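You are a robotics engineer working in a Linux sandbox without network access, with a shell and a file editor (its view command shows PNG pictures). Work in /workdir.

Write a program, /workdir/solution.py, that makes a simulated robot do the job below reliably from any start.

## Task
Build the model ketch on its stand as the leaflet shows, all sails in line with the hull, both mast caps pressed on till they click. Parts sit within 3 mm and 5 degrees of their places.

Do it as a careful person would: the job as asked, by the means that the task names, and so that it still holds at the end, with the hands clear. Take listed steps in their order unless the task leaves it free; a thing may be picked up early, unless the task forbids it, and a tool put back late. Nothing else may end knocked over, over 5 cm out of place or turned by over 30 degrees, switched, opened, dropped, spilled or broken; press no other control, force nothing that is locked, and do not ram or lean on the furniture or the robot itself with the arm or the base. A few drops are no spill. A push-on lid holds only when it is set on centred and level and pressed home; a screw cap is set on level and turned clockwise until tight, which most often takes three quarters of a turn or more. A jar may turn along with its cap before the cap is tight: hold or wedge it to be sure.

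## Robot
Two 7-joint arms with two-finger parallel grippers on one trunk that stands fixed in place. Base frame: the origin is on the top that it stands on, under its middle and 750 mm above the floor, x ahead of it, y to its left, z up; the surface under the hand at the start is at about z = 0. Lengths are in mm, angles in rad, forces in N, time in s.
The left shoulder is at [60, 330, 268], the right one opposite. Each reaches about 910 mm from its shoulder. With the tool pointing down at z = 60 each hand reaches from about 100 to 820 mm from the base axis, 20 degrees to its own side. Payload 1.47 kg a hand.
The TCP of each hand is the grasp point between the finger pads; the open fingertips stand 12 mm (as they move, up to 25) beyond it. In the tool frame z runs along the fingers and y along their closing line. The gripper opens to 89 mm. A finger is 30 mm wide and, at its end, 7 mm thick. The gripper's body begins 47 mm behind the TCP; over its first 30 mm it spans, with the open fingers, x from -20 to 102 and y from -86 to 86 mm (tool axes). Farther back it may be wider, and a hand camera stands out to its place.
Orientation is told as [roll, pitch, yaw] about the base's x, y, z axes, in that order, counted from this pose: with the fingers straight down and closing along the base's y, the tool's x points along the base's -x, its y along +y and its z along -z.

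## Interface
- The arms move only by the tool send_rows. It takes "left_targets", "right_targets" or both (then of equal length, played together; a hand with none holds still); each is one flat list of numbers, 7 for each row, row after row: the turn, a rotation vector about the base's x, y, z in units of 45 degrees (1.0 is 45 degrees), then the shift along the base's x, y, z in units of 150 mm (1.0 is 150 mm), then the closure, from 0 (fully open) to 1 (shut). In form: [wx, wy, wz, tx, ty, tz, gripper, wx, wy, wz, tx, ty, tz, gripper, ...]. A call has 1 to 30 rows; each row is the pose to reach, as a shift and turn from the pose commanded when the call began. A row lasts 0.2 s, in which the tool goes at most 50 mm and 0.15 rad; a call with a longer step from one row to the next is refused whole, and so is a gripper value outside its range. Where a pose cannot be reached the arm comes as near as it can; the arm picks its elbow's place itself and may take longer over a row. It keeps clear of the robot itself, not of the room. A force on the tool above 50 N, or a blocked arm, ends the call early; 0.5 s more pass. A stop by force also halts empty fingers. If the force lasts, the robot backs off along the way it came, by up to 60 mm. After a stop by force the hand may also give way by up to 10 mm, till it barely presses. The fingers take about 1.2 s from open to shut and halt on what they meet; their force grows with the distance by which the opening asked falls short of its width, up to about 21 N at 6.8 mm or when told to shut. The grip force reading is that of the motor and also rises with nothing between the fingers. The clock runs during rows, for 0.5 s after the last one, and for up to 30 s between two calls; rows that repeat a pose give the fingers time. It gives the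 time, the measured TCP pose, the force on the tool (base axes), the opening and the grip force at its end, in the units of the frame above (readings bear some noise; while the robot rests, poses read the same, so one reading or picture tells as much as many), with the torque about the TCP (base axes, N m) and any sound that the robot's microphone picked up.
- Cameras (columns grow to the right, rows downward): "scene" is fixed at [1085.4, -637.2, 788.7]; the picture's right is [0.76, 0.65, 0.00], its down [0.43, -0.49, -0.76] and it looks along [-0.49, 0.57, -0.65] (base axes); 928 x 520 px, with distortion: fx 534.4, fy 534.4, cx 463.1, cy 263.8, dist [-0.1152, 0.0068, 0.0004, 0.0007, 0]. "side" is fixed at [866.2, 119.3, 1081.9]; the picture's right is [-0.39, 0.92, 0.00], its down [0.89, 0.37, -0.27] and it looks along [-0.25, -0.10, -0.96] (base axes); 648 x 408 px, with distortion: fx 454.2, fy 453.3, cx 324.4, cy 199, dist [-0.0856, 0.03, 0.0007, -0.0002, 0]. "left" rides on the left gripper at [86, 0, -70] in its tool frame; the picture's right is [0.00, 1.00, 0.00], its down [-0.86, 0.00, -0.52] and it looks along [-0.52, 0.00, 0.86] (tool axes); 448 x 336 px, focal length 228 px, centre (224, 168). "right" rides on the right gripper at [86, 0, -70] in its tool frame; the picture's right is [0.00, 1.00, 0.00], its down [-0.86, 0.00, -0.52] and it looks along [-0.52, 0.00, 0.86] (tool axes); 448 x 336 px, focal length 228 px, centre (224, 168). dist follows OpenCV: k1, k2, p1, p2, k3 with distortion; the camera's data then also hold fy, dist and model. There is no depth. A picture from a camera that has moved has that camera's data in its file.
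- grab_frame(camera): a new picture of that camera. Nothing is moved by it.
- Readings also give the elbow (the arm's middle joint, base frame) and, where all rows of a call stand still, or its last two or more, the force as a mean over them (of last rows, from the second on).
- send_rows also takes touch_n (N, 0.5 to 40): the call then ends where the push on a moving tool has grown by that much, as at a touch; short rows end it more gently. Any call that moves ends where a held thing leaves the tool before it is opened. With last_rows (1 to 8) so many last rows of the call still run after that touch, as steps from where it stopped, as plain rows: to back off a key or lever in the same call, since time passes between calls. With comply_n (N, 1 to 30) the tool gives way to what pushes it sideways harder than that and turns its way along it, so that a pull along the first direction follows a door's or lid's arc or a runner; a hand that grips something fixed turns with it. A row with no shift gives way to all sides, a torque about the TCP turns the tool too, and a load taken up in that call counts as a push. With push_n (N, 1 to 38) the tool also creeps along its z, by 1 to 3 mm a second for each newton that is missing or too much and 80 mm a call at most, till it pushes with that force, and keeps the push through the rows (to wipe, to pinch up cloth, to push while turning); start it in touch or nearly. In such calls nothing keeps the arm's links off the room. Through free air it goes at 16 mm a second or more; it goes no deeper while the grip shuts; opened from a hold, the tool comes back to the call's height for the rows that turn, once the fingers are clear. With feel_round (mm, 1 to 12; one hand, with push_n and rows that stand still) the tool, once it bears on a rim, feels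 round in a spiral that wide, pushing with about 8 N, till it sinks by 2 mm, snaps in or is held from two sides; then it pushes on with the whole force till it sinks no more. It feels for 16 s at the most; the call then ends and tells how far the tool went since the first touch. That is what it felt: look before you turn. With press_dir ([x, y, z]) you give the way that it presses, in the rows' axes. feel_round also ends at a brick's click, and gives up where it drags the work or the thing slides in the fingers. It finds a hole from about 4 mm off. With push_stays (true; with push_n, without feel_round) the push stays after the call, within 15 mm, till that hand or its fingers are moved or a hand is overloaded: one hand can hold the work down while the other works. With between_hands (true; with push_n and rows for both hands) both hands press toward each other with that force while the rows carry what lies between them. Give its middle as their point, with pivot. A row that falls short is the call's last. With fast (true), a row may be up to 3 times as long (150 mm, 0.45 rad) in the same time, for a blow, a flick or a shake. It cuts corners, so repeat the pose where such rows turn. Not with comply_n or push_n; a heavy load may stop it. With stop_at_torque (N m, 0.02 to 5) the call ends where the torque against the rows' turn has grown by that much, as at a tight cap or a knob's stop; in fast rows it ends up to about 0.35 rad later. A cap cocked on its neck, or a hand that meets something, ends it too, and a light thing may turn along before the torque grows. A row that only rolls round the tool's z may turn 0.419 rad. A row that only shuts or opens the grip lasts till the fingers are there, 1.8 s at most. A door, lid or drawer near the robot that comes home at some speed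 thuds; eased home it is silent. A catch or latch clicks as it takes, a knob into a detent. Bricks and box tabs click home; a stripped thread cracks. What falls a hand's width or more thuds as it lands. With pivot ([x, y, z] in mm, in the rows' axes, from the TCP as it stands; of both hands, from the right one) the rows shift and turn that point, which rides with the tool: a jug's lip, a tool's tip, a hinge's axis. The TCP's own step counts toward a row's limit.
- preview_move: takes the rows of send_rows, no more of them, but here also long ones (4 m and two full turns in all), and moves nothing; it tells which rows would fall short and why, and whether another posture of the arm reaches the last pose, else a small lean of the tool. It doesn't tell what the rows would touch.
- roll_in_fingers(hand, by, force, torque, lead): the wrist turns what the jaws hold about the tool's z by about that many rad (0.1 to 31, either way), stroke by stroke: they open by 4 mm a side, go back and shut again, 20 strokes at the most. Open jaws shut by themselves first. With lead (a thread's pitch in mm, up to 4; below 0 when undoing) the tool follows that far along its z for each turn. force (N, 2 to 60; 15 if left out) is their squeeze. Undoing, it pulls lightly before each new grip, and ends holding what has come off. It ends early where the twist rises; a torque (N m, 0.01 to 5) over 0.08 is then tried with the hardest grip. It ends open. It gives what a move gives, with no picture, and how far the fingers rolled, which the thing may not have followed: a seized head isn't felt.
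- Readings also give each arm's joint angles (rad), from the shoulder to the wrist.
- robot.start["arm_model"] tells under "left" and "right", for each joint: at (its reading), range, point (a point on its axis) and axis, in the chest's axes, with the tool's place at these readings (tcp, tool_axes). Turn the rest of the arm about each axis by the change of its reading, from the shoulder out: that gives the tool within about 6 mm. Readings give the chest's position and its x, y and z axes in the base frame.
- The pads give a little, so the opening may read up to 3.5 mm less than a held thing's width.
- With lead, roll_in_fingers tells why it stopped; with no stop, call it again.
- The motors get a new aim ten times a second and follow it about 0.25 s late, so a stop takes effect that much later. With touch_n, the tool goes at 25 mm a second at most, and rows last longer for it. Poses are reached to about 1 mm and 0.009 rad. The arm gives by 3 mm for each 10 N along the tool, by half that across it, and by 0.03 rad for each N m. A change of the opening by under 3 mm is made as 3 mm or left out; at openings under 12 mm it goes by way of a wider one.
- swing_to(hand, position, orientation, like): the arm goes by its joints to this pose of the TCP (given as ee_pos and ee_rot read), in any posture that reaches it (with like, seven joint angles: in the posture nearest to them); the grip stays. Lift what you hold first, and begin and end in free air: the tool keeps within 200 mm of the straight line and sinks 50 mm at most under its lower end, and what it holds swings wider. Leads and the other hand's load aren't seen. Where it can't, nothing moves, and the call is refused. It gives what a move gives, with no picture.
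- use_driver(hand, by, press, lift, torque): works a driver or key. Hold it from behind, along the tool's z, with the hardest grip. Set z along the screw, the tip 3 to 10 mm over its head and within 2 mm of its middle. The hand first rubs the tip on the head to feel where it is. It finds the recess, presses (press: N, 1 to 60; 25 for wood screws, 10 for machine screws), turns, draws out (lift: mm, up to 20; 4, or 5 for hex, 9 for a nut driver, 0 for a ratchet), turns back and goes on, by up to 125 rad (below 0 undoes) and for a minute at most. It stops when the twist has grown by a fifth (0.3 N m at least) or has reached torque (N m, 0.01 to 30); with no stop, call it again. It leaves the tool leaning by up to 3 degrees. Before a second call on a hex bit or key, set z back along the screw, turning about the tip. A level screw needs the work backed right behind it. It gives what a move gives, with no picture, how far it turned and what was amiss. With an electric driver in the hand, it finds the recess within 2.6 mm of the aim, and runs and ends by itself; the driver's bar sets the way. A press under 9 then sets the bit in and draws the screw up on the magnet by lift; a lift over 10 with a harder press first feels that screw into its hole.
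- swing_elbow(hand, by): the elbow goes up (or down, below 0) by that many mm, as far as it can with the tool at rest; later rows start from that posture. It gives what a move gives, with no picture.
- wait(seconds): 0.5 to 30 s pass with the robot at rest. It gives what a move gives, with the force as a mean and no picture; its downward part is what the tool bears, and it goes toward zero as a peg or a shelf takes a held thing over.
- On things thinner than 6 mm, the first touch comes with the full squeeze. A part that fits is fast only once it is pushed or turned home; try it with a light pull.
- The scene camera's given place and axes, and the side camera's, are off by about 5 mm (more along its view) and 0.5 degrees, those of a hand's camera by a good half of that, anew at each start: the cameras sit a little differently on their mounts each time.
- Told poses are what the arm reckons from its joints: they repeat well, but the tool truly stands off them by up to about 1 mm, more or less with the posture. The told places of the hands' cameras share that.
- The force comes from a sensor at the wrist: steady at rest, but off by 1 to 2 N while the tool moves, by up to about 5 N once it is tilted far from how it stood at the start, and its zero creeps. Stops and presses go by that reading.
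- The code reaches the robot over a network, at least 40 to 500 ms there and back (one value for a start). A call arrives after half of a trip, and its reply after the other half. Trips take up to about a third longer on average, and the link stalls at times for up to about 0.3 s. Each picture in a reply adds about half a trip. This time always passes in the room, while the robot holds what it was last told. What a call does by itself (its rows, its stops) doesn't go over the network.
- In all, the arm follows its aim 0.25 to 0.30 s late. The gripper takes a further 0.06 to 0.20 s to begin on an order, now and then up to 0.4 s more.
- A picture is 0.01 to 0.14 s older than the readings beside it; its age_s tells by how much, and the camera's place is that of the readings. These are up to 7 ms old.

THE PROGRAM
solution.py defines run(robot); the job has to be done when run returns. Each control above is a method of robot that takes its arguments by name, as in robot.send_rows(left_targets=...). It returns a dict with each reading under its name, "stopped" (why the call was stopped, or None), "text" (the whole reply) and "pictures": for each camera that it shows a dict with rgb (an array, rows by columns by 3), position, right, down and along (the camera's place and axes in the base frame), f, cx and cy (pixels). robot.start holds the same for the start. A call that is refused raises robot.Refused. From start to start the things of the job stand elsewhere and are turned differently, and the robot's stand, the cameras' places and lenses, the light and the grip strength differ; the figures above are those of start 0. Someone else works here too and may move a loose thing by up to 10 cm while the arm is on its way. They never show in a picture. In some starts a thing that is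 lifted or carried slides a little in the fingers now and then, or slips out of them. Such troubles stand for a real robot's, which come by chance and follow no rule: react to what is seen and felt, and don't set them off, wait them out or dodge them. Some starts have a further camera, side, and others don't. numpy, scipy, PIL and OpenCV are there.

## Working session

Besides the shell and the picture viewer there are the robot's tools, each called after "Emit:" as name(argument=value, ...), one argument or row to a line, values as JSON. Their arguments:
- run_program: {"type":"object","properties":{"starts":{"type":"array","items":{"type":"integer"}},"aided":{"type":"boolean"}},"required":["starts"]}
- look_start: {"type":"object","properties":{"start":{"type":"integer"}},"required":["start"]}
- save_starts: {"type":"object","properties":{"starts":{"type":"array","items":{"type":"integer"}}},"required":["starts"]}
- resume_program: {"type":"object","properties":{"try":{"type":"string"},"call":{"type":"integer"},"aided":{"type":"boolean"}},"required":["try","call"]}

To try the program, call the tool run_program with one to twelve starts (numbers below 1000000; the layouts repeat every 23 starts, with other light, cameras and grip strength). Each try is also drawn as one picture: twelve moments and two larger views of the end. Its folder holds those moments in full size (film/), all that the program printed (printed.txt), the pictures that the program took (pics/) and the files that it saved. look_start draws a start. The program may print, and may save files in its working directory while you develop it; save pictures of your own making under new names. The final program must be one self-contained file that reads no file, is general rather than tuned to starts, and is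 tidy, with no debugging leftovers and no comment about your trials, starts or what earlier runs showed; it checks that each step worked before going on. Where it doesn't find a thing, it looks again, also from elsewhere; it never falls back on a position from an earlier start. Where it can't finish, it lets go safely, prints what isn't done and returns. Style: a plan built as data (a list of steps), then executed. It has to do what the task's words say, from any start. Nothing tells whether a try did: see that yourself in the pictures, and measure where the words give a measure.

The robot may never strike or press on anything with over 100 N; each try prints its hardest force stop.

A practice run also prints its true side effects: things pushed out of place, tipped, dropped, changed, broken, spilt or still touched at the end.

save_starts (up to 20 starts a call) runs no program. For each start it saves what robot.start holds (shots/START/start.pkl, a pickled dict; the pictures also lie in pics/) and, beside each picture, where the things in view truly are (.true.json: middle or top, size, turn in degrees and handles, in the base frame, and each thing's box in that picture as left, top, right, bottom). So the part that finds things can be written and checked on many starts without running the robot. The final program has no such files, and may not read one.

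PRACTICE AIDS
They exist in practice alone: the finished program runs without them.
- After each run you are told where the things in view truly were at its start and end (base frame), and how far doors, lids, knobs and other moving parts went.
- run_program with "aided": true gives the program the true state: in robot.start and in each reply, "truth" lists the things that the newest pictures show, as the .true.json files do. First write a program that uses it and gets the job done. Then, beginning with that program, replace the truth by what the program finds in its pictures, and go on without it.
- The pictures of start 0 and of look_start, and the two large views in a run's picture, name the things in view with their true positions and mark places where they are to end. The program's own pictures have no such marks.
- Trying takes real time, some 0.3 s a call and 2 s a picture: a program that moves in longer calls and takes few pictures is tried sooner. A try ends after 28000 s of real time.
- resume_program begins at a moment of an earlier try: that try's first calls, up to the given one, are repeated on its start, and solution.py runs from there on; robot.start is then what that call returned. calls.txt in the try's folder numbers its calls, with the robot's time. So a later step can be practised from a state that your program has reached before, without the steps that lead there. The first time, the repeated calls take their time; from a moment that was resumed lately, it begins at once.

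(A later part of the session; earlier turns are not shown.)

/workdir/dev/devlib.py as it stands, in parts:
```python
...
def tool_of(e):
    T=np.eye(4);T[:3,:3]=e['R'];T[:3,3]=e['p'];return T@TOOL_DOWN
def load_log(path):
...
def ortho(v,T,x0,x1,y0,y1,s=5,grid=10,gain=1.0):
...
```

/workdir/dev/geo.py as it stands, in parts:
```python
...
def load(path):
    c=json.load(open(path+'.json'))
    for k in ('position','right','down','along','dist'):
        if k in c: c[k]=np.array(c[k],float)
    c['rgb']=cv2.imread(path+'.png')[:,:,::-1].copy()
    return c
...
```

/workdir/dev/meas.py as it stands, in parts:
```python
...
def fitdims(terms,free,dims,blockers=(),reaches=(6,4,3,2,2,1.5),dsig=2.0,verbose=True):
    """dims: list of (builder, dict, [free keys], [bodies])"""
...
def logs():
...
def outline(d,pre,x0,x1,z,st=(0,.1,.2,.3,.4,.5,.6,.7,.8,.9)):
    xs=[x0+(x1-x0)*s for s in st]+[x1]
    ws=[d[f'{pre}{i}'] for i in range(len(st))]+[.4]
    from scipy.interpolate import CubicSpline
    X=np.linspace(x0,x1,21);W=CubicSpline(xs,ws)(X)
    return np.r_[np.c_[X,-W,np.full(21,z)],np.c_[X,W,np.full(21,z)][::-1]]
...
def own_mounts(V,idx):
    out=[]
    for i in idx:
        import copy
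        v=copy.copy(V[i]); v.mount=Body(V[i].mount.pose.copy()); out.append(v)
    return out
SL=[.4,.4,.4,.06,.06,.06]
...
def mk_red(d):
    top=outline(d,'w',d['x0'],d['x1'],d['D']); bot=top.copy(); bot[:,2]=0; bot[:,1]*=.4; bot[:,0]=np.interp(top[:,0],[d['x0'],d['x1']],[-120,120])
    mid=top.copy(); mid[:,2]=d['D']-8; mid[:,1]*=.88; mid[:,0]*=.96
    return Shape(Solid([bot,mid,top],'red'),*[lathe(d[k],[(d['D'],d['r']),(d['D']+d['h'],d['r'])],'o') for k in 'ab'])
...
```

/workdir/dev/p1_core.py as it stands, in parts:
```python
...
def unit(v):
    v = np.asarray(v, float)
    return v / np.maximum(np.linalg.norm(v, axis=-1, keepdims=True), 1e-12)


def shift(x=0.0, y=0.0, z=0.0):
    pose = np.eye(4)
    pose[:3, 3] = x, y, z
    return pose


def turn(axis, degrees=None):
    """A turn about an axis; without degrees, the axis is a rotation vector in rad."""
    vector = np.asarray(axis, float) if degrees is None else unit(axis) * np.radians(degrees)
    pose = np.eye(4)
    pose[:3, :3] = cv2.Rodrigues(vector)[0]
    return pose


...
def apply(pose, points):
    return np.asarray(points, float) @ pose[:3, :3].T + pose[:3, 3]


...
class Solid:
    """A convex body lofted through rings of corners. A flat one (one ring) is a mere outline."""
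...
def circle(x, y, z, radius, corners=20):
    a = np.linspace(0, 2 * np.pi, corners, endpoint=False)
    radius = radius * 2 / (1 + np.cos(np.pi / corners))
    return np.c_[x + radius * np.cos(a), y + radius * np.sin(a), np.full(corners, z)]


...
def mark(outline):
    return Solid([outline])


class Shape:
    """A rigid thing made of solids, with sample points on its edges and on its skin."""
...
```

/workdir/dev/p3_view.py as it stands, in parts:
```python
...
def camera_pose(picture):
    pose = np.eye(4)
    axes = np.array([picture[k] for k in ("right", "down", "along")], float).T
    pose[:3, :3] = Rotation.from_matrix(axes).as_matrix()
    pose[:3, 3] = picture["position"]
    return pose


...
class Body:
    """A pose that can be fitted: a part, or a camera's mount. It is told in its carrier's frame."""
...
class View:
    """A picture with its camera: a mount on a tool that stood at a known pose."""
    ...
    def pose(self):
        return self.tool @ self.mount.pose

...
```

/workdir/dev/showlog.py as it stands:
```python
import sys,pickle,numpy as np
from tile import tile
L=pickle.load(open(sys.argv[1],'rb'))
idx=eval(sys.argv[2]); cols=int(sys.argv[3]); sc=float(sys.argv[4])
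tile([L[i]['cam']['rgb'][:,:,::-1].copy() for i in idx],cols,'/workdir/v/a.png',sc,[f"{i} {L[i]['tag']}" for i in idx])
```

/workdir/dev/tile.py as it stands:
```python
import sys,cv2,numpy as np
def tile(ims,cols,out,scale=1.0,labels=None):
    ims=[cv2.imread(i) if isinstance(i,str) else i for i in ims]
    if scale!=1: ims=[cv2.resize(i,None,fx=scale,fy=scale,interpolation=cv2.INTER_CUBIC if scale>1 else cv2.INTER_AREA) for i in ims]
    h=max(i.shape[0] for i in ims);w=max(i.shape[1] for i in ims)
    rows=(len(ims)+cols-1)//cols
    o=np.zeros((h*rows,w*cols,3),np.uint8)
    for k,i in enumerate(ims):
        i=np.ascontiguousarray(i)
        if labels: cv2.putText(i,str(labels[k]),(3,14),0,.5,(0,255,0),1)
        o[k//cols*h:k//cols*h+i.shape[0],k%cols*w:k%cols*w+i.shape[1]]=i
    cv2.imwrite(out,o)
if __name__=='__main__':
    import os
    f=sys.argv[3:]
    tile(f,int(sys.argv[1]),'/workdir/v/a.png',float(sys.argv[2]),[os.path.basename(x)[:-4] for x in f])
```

Emit:
run_program(
  starts=[7],
  aided=true,
)

```text
start 7: the program ran to its end; ended at 298 s after 183 calls; force stops 0; side effects: none; picture: runs/007_start7/film.png
truly, at the start (base frame, mm): red lower hull middle [699.0, -433.0, 28.0], turned -105.0 degrees; blue upper hull middle [675.0, 180.0, 34.0], turned 90.0 degrees; rudder middle [600.0, -402.0, 49.0], turned 90.0 degrees; bowsprit middle [600.0, 259.0, 25.0], turned -85.0 degrees; deck cabin middle [587.0, -507.0, 15.0], turned 172.0 degrees; lifebuoy middle [717.0, -172.0, 15.0], turned 50.0 degrees; water cask middle [705.0, -68.0, 21.0], turned 180.0 degrees; dinghy middle [558.0, 165.0, 19.0], turned 107.0 degrees; fore hatch middle [540.0, 277.0, 18.0], turned -132.0 degrees; long mast middle [525.0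, 345.0, 109.0], turned 90.0 degrees; short mast middle [525.0, -445.0, 71.0], turned 90.0 degrees; large sail middle [410.0, -346.0, 75.0], turned 90.0 degrees; topsail middle [410.0, 306.0, 42.0], turned 90.0 degrees; small sail middle [495.0, -349.0, 63.0], turned 90.0 degrees; foresail middle [490.0, 238.0, 84.0], turned 90.0 degrees; mast cap middle [672.0, -76.0, 18.0], turned -97.0 degrees
truly, at the end (base frame, mm): red lower hull middle [698.0, -433.0, 28.0], turned -105.0 degrees; blue upper hull middle [674.0, 181.0, 34.0], turned 90.0 degrees; rudder middle [600.0, -402.0, 49.0], turned 90.0 degrees; bowsprit middle [600.0, 259.0, 25.0], turned -84.0 degrees; deck cabin middle [586.0, -508.0, 15.0], turned 172.0 degrees; lifebuoy middle [717.0, -172.0, 15.0], turned 50.0 degrees; water cask middle [705.0, -68.0, 21.0], turned -180.0 degrees; dinghy middle [559.0, 166.0, 19.0], turned 107.0 degrees; fore hatch middle [540.0, 277.0, 18.0], turned -132.0 degrees; long mast middle [525.0, 345.0, 109.0], turned 90.0 degrees; short mast middle [525.0, -445.0, 71.0], turned 90.0 degrees; large sail middle [410.0, -346.0, 75.0], turned 90.0 degrees; topsail middle [410.0, 306.0, 41.0], turned 90.0 degrees; small sail middle [495.0, -349.0, 62.0], turned 90.0 degrees; foresail middle [489.0, 239.0, 84.0], turned 90.0 degrees; mast cap middle [672.0, -76.0, 18.0], turned -97.0 degrees
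445, 1.967, 0.342, 0.707, -1.499]
right_elbow: [218.2, -220.0, 494.9]
right joints allow a turn about the tool's z of: [5.061, -2.443]
chest position: [-0.1, -0.1, 268.1]
chest axes: [[1.0, 0.0, 0.0], [0.0, 1.0, 0.0], [0.0, 0.0, 1.0]]
stopped in row 6 (right hand): the force on the tool changed by as much as was asked; the commanded pose now lies on the row's line, as far along as the tool got
wait None [ 569.5 -169.5   35. ] [0.2, 0.1, 0.4] 0.0 22.2 9.8
still None [ 569.5 -169.5   35. ] [-0.1, 0.0, 0.4] 0.0 22.6 10.8
up1 None [ 569.7 -169.5   35.9] [0.1, 0.1, 0.2] 0.0 22.3 11.7
up2 None [ 569.7 -169.4   37. ] [-0.1, -0.1, -0.1] 0.0 22.3 12.5
left STOP stopped in row 6 (left hand): the force on the tool changed by as much as was asked; the commanded pose now lies on the row's line, as far along as the tool got want [570.  60.  25.] at [569.3  60.3  35.1]
touch stopped in row 6 (left hand): the force on the tool changed by as much as was asked; the commanded pose now lies on the row's line, as far along as the tool got [569.3  60.3  35.1] [-0.3, 0.3, 0.9] 0.0 22.1 22.4
wait None [569.4  60.3  35.2] [-0.1, 0.2, 0.6] 0.0 18.4 24.0
still None [569.4  60.3  35.2] [-0.1, 0.2, 0.5] 0.0 18.1 25.0
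up1 None [569.3  60.2  36. ] [-0.3, 0.2, 0.0] 0.0 17.8 25.9
up2 None [569.4  60.2  37.1] [-0.3, 0.1, 0.0] 0.0 17.6 26.8
red hull None [ 698.  -433.    42.1] [0.1, 0.1, -0.2] 53.7 27.5 38.2
down None [ 697.5 -433.2   42.2] [0.2, 0.0, -1.0] 53.7 27.7 70.7
rudder None [ 600.  -409.9   94.5] [-3.8, 0.9, 3.7] 11.9 28.2 83.7
right STOP stopped in row 7 (right hand): the force on the tool changed by as much as was asked; the commanded pose now lies on the row's line, as far along as the tool got want [ 600.  -409.9   94.5] at [ 600.1 -410.2  104. ]
down stopped in row 7 (right hand): the force on the tool changed by as much as was asked; the commanded pose now lies on the row's line, as far along as the tool got [ 600.1 -410.2  104. ] [-0.6, -0.2, -0.5] 11.9 27.5 119.7
cabin None [ 587.1 -507.9   29.1] [-0.3, -0.1, 0.2] 30.8 27.7 133.2
down None [ 586.4 -508.    29. ] [-0.1, 0.0, 0.0] 30.8 28.0 167.6
blue hull None [674.4 180.2  38.9] [0.0, 0.8, 0.3] 57.5 27.3 181.0
down None [674.4 180.6  39.2] [-0.2, 0.7, -1.6] 57.5 27.4 210.9
dinghy None [558.6 164.7  38.5] [0.0, 0.6, -0.1] 23.5 28.2 222.4
down None [559.3 165.5  39. ] [0.3, 0.6, 0.4] 23.5 27.8 250.6
foresail None [489.4 200.2 124.9] [-0.1, 0.6, 0.2] 2.7 24.8 260.5
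down None [489.2 200.3 124.9] [1.4, 0.0, 0.1] 2.7 24.7 293.3
```

```bash
cd /workdir/dev; python3 -c "
import pickle
L=pickle.load(open('../runs/007_start7/log.pkl','rb'));print([(i,e['tag']) for i,e in enumerate(L) if e['other']])"; python3 showlog.py ../runs/007_start7/log.pkl "[5,6,11,12,17,23,24,29,35,36,10,34]" 4 1.0
```

```text
[(5, 'red hull'), (6, 'red hull'), (11, 'rudder'), (12, 'rudder'), (17, 'cabin'), (18, 'cabin'), (23, 'blue hull'), (24, 'blue hull'), (29, 'dinghy'), (30, 'dinghy'), (35, 'foresail'), (36, 'foresail')]
```

View /workdir/v/a.png

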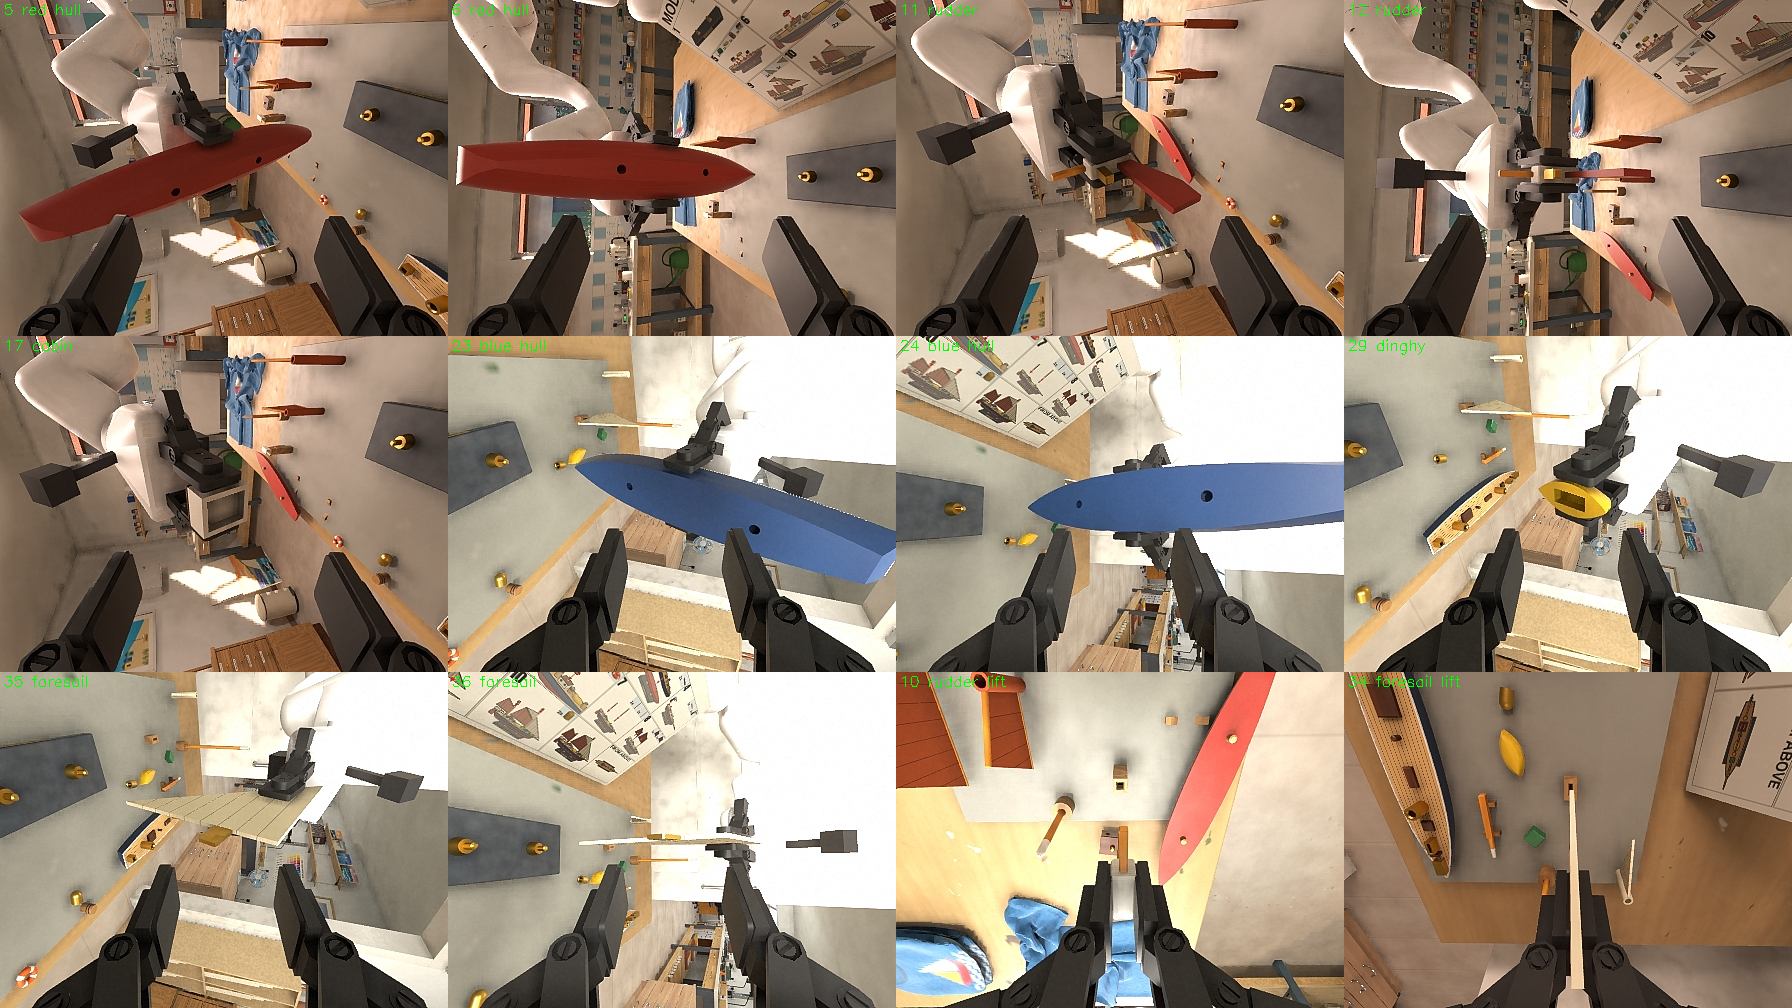

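```bash
cd /workdir/dev; cat > m6.py <<'EOF'
from meas import *
dd=pickle.load(open('dims.pkl','rb'))
L,V,M=load_log('../runs/007_start7/log.pkl')
for s,p in pickle.load(open('mount7.pkl','rb')).items(): M[s].pose=p
def other(i):
    p,R,w=L[i]['other']; return tool_of(dict(p=p,R=R))
def held(i0,i,P): return other(i)@inv(tool_of(L[i0]))@P
red=held(3,5,shift(698,-433,11)@turn(EZ,-105)); blue=held(21,23,shift(674.5,180,11)@turn(EZ,90))
rud=held(9,11,shift(600,-400.3,56)@turn(EZ,90)@turn(EY,-3)); fore=held(33,35,shift(490,205,11)@turn(EZ,90))
def mk_r(d):
    top=outline(dd['red'],'w',-147.5,148.5,25.4);bot=top.copy();bot[:,2]=0;bot[:,1]*=d['bs'];bot[:,0]=np.interp(top[:,0],[-147.5,148.5],[d['b0'],d['b1']])
    mid=top.copy();mid[:,2]=12;mid[:,1]*=d['ms'];mid[:,0]=np.interp(top[:,0],[-147.5,148.5],[d['m0'],d['m1']])
    return Shape(Solid([bot,mid,top]),*[mark(circle(d[k],0,0,d['r'])[::-1]) for k in 'ab'])
rb=Body(red,mk_r(dict(bs=.4,b0=-120,b1=120,ms=.85,m0=-138,m1=138,a=-45,b=45,r=4)))
fit([(V[i],rb) for i in (5,6)],{rb:[1,1,1,.5,.5,.5]})
ims=[ortho(V[i],P,-170,170,-32,32,4.4,gain=g) for i,P,g in ((5,rb.pose,2.),(6,rb.pose,2.),(23,blue,1),(24,blue,1))]
S=turn(EX,90)
r=np.hstack([ortho(V[11],rud@S,-40,35,-25,35,5,gain=1.8),ortho(V[12],rud@shift(0,0,2),-37,38,-30,30,5,gain=1.8),ortho(V[35],fore@S,-37,38,-15,45,5),ortho(V[36],fore,-35,39.2,-30,30,5)])
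ims.append(r[:,:ims[0].shape[1]])
cv2.imwrite('../v/a.png',np.vstack([i[:,:1490] for i in ims]))
EOF
python3 m6.py
```

```text
(no output)
```

View /workdir/v/a.png

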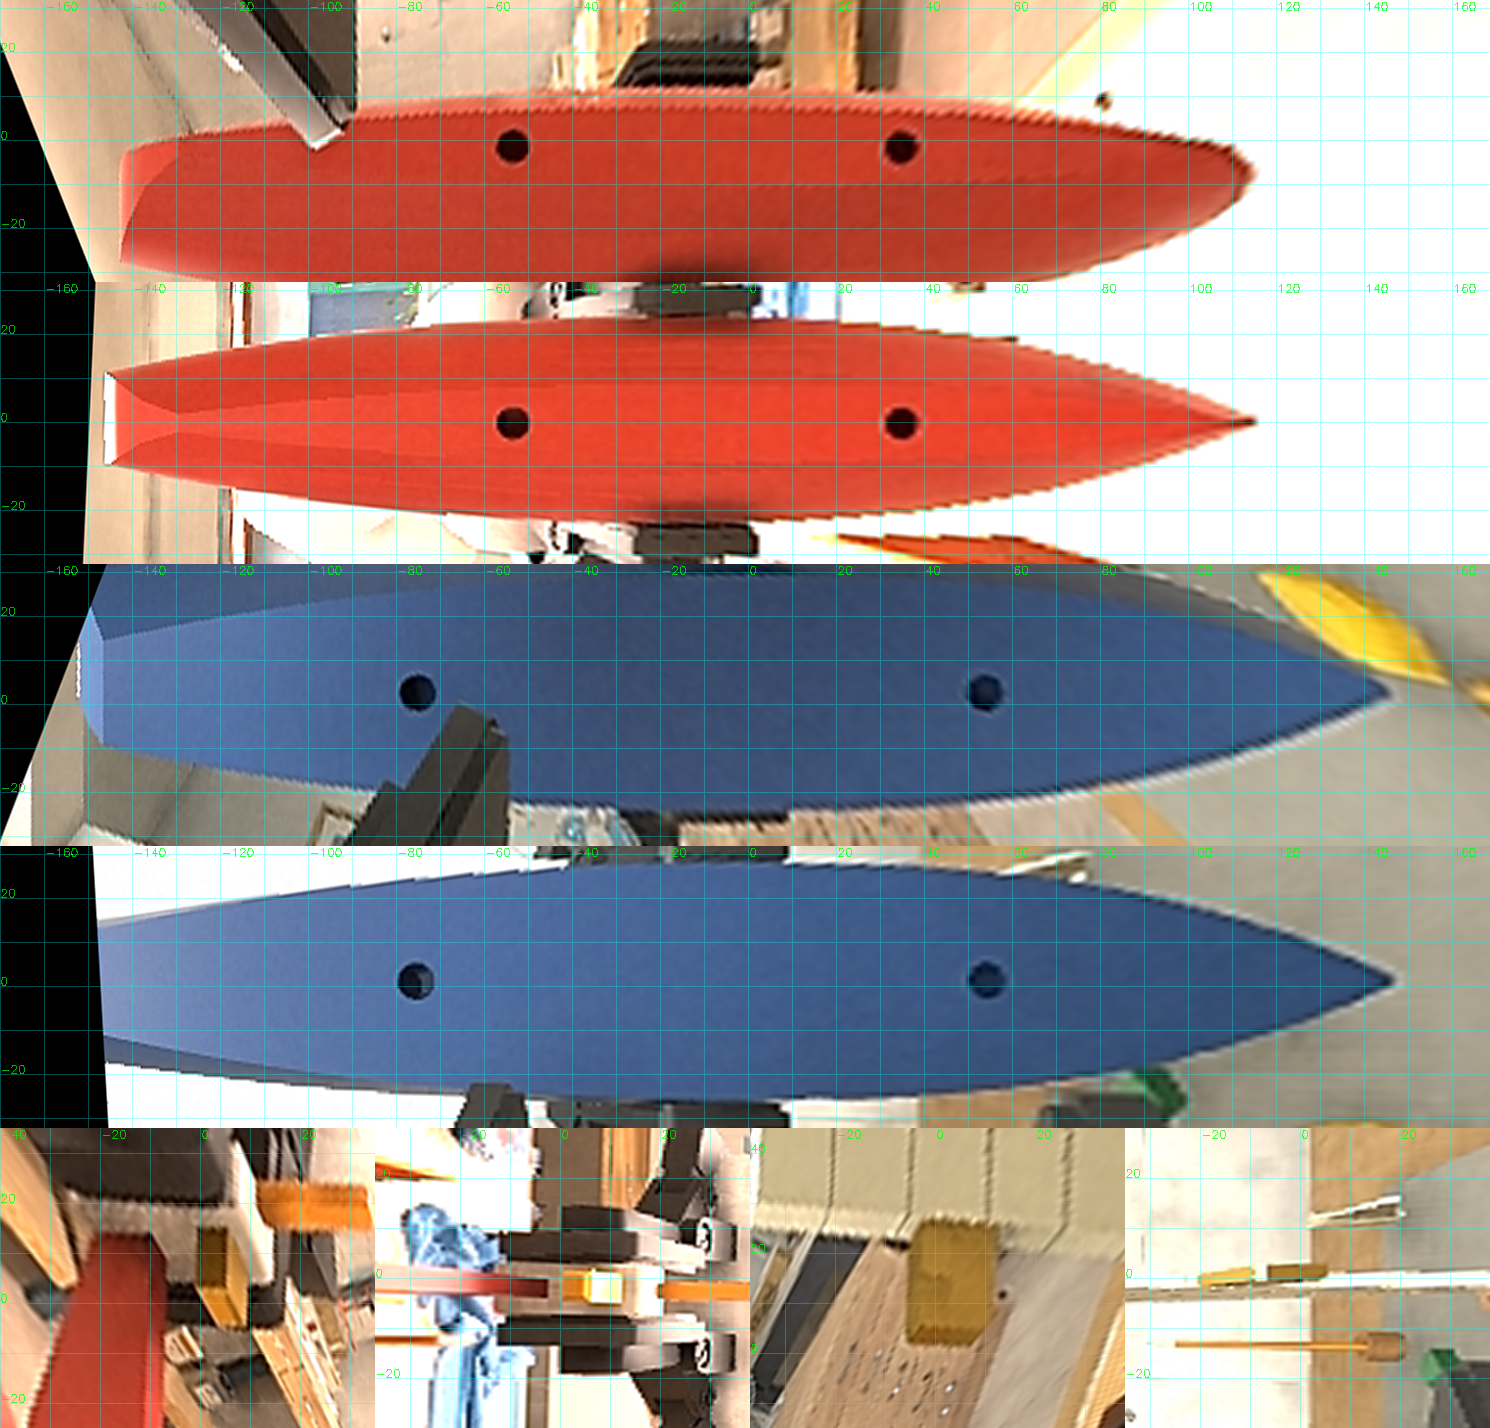

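```bash
cd /workdir/dev
cat > m7.py <<'EOF'
from meas import *
dd=pickle.load(open('dims.pkl','rb'))
D=logs();L7,V7,M7=D[7];L1,V1,M1=D[1]
L,V,M=load_log('../runs/007_start7/log.pkl')
for s,p in pickle.load(open('mount7.pkl','rb')).items(): M[s].pose=p
d=dict(dd['red'],b=54.3,a=-75.7)
r7=Body(shift(698,-433,11)@turn(EZ,-105),mk_red(d),'r7');r1=Body(shift(726,-333,11)@turn(EZ,89),mk_red(d),'r1')
v7=own_mounts(V7,(19,20,21,24,25,26,22))+own_mounts(V,(2,3));v1=own_mounts(V1,(32,33,34,35,36,37,45,46))
t=[(v,r7) for v in v7]+[(v,r1) for v in v1];P=[3,3,.01,.3,.3,2]
fitdims(t,{r7:P,r1:P},[],reaches=(8,6,4))
fitdims(t,{r7:P,r1:P,**{v.mount:SL for v in v7+v1}},[(mk_red,d,[k for k in d if k!='x0'],[r7,r1])],reaches=(4,3,3,2,2,1.5),verbose=False)
print(r7.pose[:3,3],r1.pose[:3,3],{k:round(x,1) for k,x in d.items()})
# swivel
for LL in (L7,L1,L):
  out=[]
  for e in LL[::3]:
    q=np.array(e['q']); s=1 if e['side']=='right' else -1
    R=turn(EZ,np.degrees(s*q[0]))@turn(EY,np.degrees(q[1]))@turn(EZ,np.degrees(s*q[2]))
    E=apply(R,[52.5,0,293]); W=E+apply(R@turn(EY,np.degrees(q[3])),[-77.5,0,342.6])
    w=unit(W);up=unit(EZ-w*w[2]);lat=np.cross(up,w)
    out.append('%s%d/%d'%(e['side'][0],np.degrees(np.arctan2(E@lat,E@up)),np.linalg.norm(W)))
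  print(' '.join(out))
# leaflet vs board in scene pictures
import json
ims=[]
for s in (0,3,5,6,10,17):
    st=pickle.load(open(f'../shots/{s}/start.pkl','rb'));p=st['pictures']['scene'];v=View(p,Body(camera_pose(p)))
    m=[t for t in json.load(open(f'../shots/{s}/pics/000_scene.true.json'))['things'] if t['name']=='long mast'][0]['centre']
    B=shift(m[0]+25,m[1]-395,0)@turn(EZ,90)
    ims.append(ortho(v,B,-600,700,-260,440,.47,100))
tile(ims,3,'../v/a.png')
EOF
python3 m7.py
```

```text
median miss 0.84
  r7 [ 697.09 -431.83   10.99] head -105.47 ch [-1.01  1.2  -0.01 -0.09 -0.33 -0.47]
  r1 [ 725.64 -333.06   10.98] head 89.07 ch [-0.16  0.1  -0.03 -0.56  0.66  0.07]
  
[ 696.86 -432.48   10.99] [ 725.44 -333.24   10.97] {'D': 24.6, 'x0': -147.5, 'x1': 149.1, 'a': -76.1, 'b': 53.9, 'r': 4.0, 'h': 8.8, 'w0': 11.9, 'w1': 17.9, 'w2': 22.3, 'w3': 25.1, 'w4': 26.7, 'w5': 27.0, 'w6': 26.6, 'w7': 24.5, 'w8': 20.0, 'w9': 12.1}
r5/433 r9/452 r8/394 r9/483 r9/483 r14/511 r24/593 r-20/548 r37/555 r33/500 l-8/406 l-16/480 l-18/534 l-18/534 l-19/474 l148/648 l-12/628 l-16/580 l15/251
l-9/648 l175/648 l0/548 l7/512 l7/596 l-3/584 l-2/531 l2/519 l2/526 r21/609 r30/449 r40/584 r28/596 r-157/648 r11/647 r5/504
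r11/460 r27/574 l95/576 r18/480 l100/570 r-27/487 l99/573 l48/565 r-94/580 l33/461 r-100/571 l22/391 r-102/572
```

View /workdir/v/a.png

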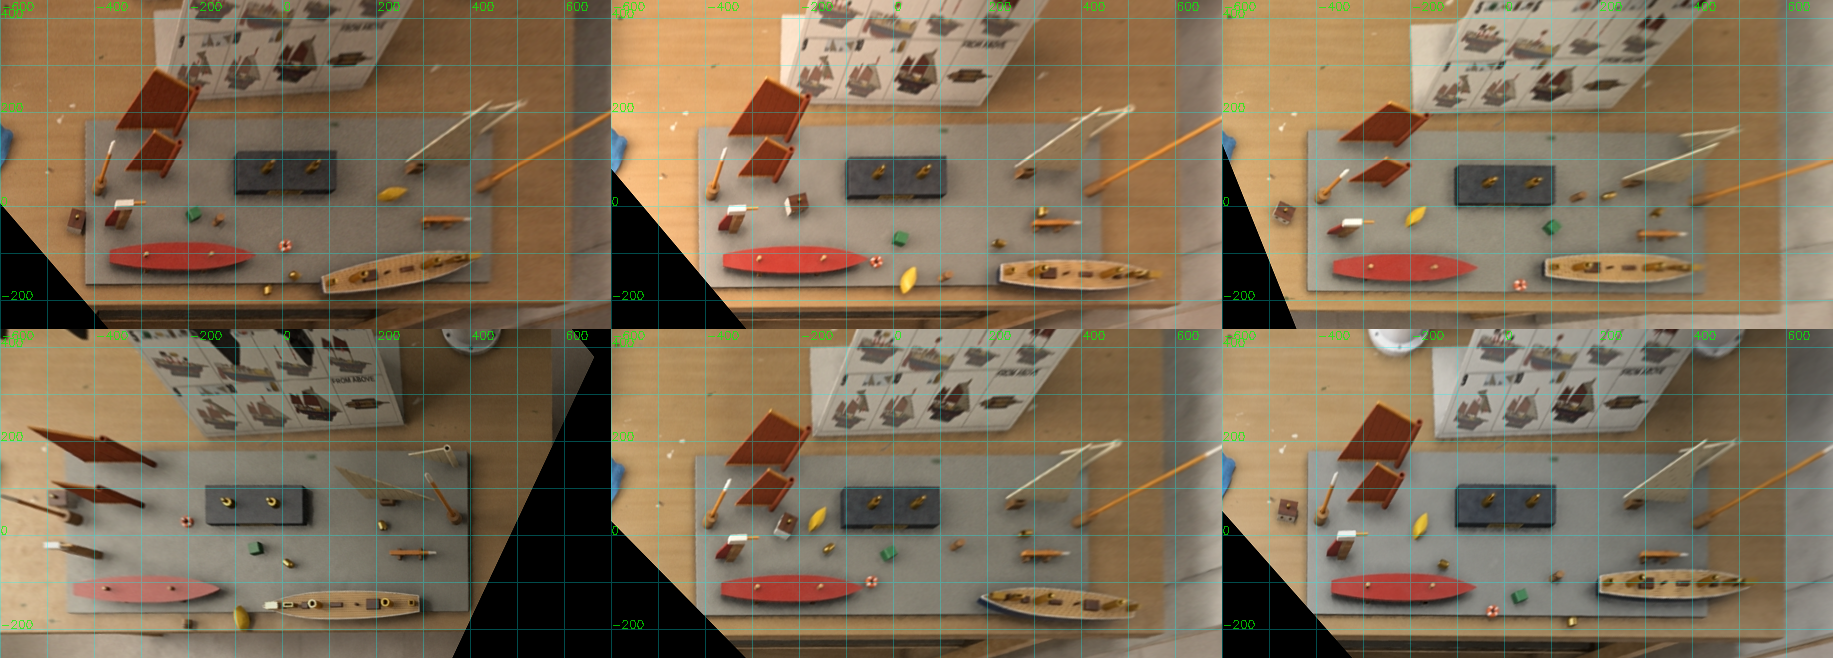

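Emit:
save_starts(
  starts=[32,55,36,23,28,33,24,29],
)

```text
shots/32: start.pkl, pics/000_scene.true.json, pics/000_right.true.json, pics/000_left.true.json, pics/000_side.true.json
shots/55: start.pkl, pics/000_scene.true.json, pics/000_right.true.json, pics/000_left.true.json, pics/000_side.true.json
start 36: the simulator could not run this start; take another
shots/23: start.pkl, pics/000_scene.true.json, pics/000_right.true.json, pics/000_left.true.json, pics/000_side.true.json
shots/28: start.pkl, pics/000_scene.true.json, pics/000_right.true.json, pics/000_left.true.json, pics/000_side.true.json
shots/33: start.pkl, pics/000_scene.true.json, pics/000_right.true.json, pics/000_left.true.json, pics/000_side.true.json
shots/24: start.pkl, pics/000_scene.true.json, pics/000_right.true.json, pics/000_left.true.json, pics/000_side.true.json
shots/29: start.pkl, pics/000_scene.true.json, pics/000_right.true.json, pics/000_left.true.json, pics/000_side.true.json
```

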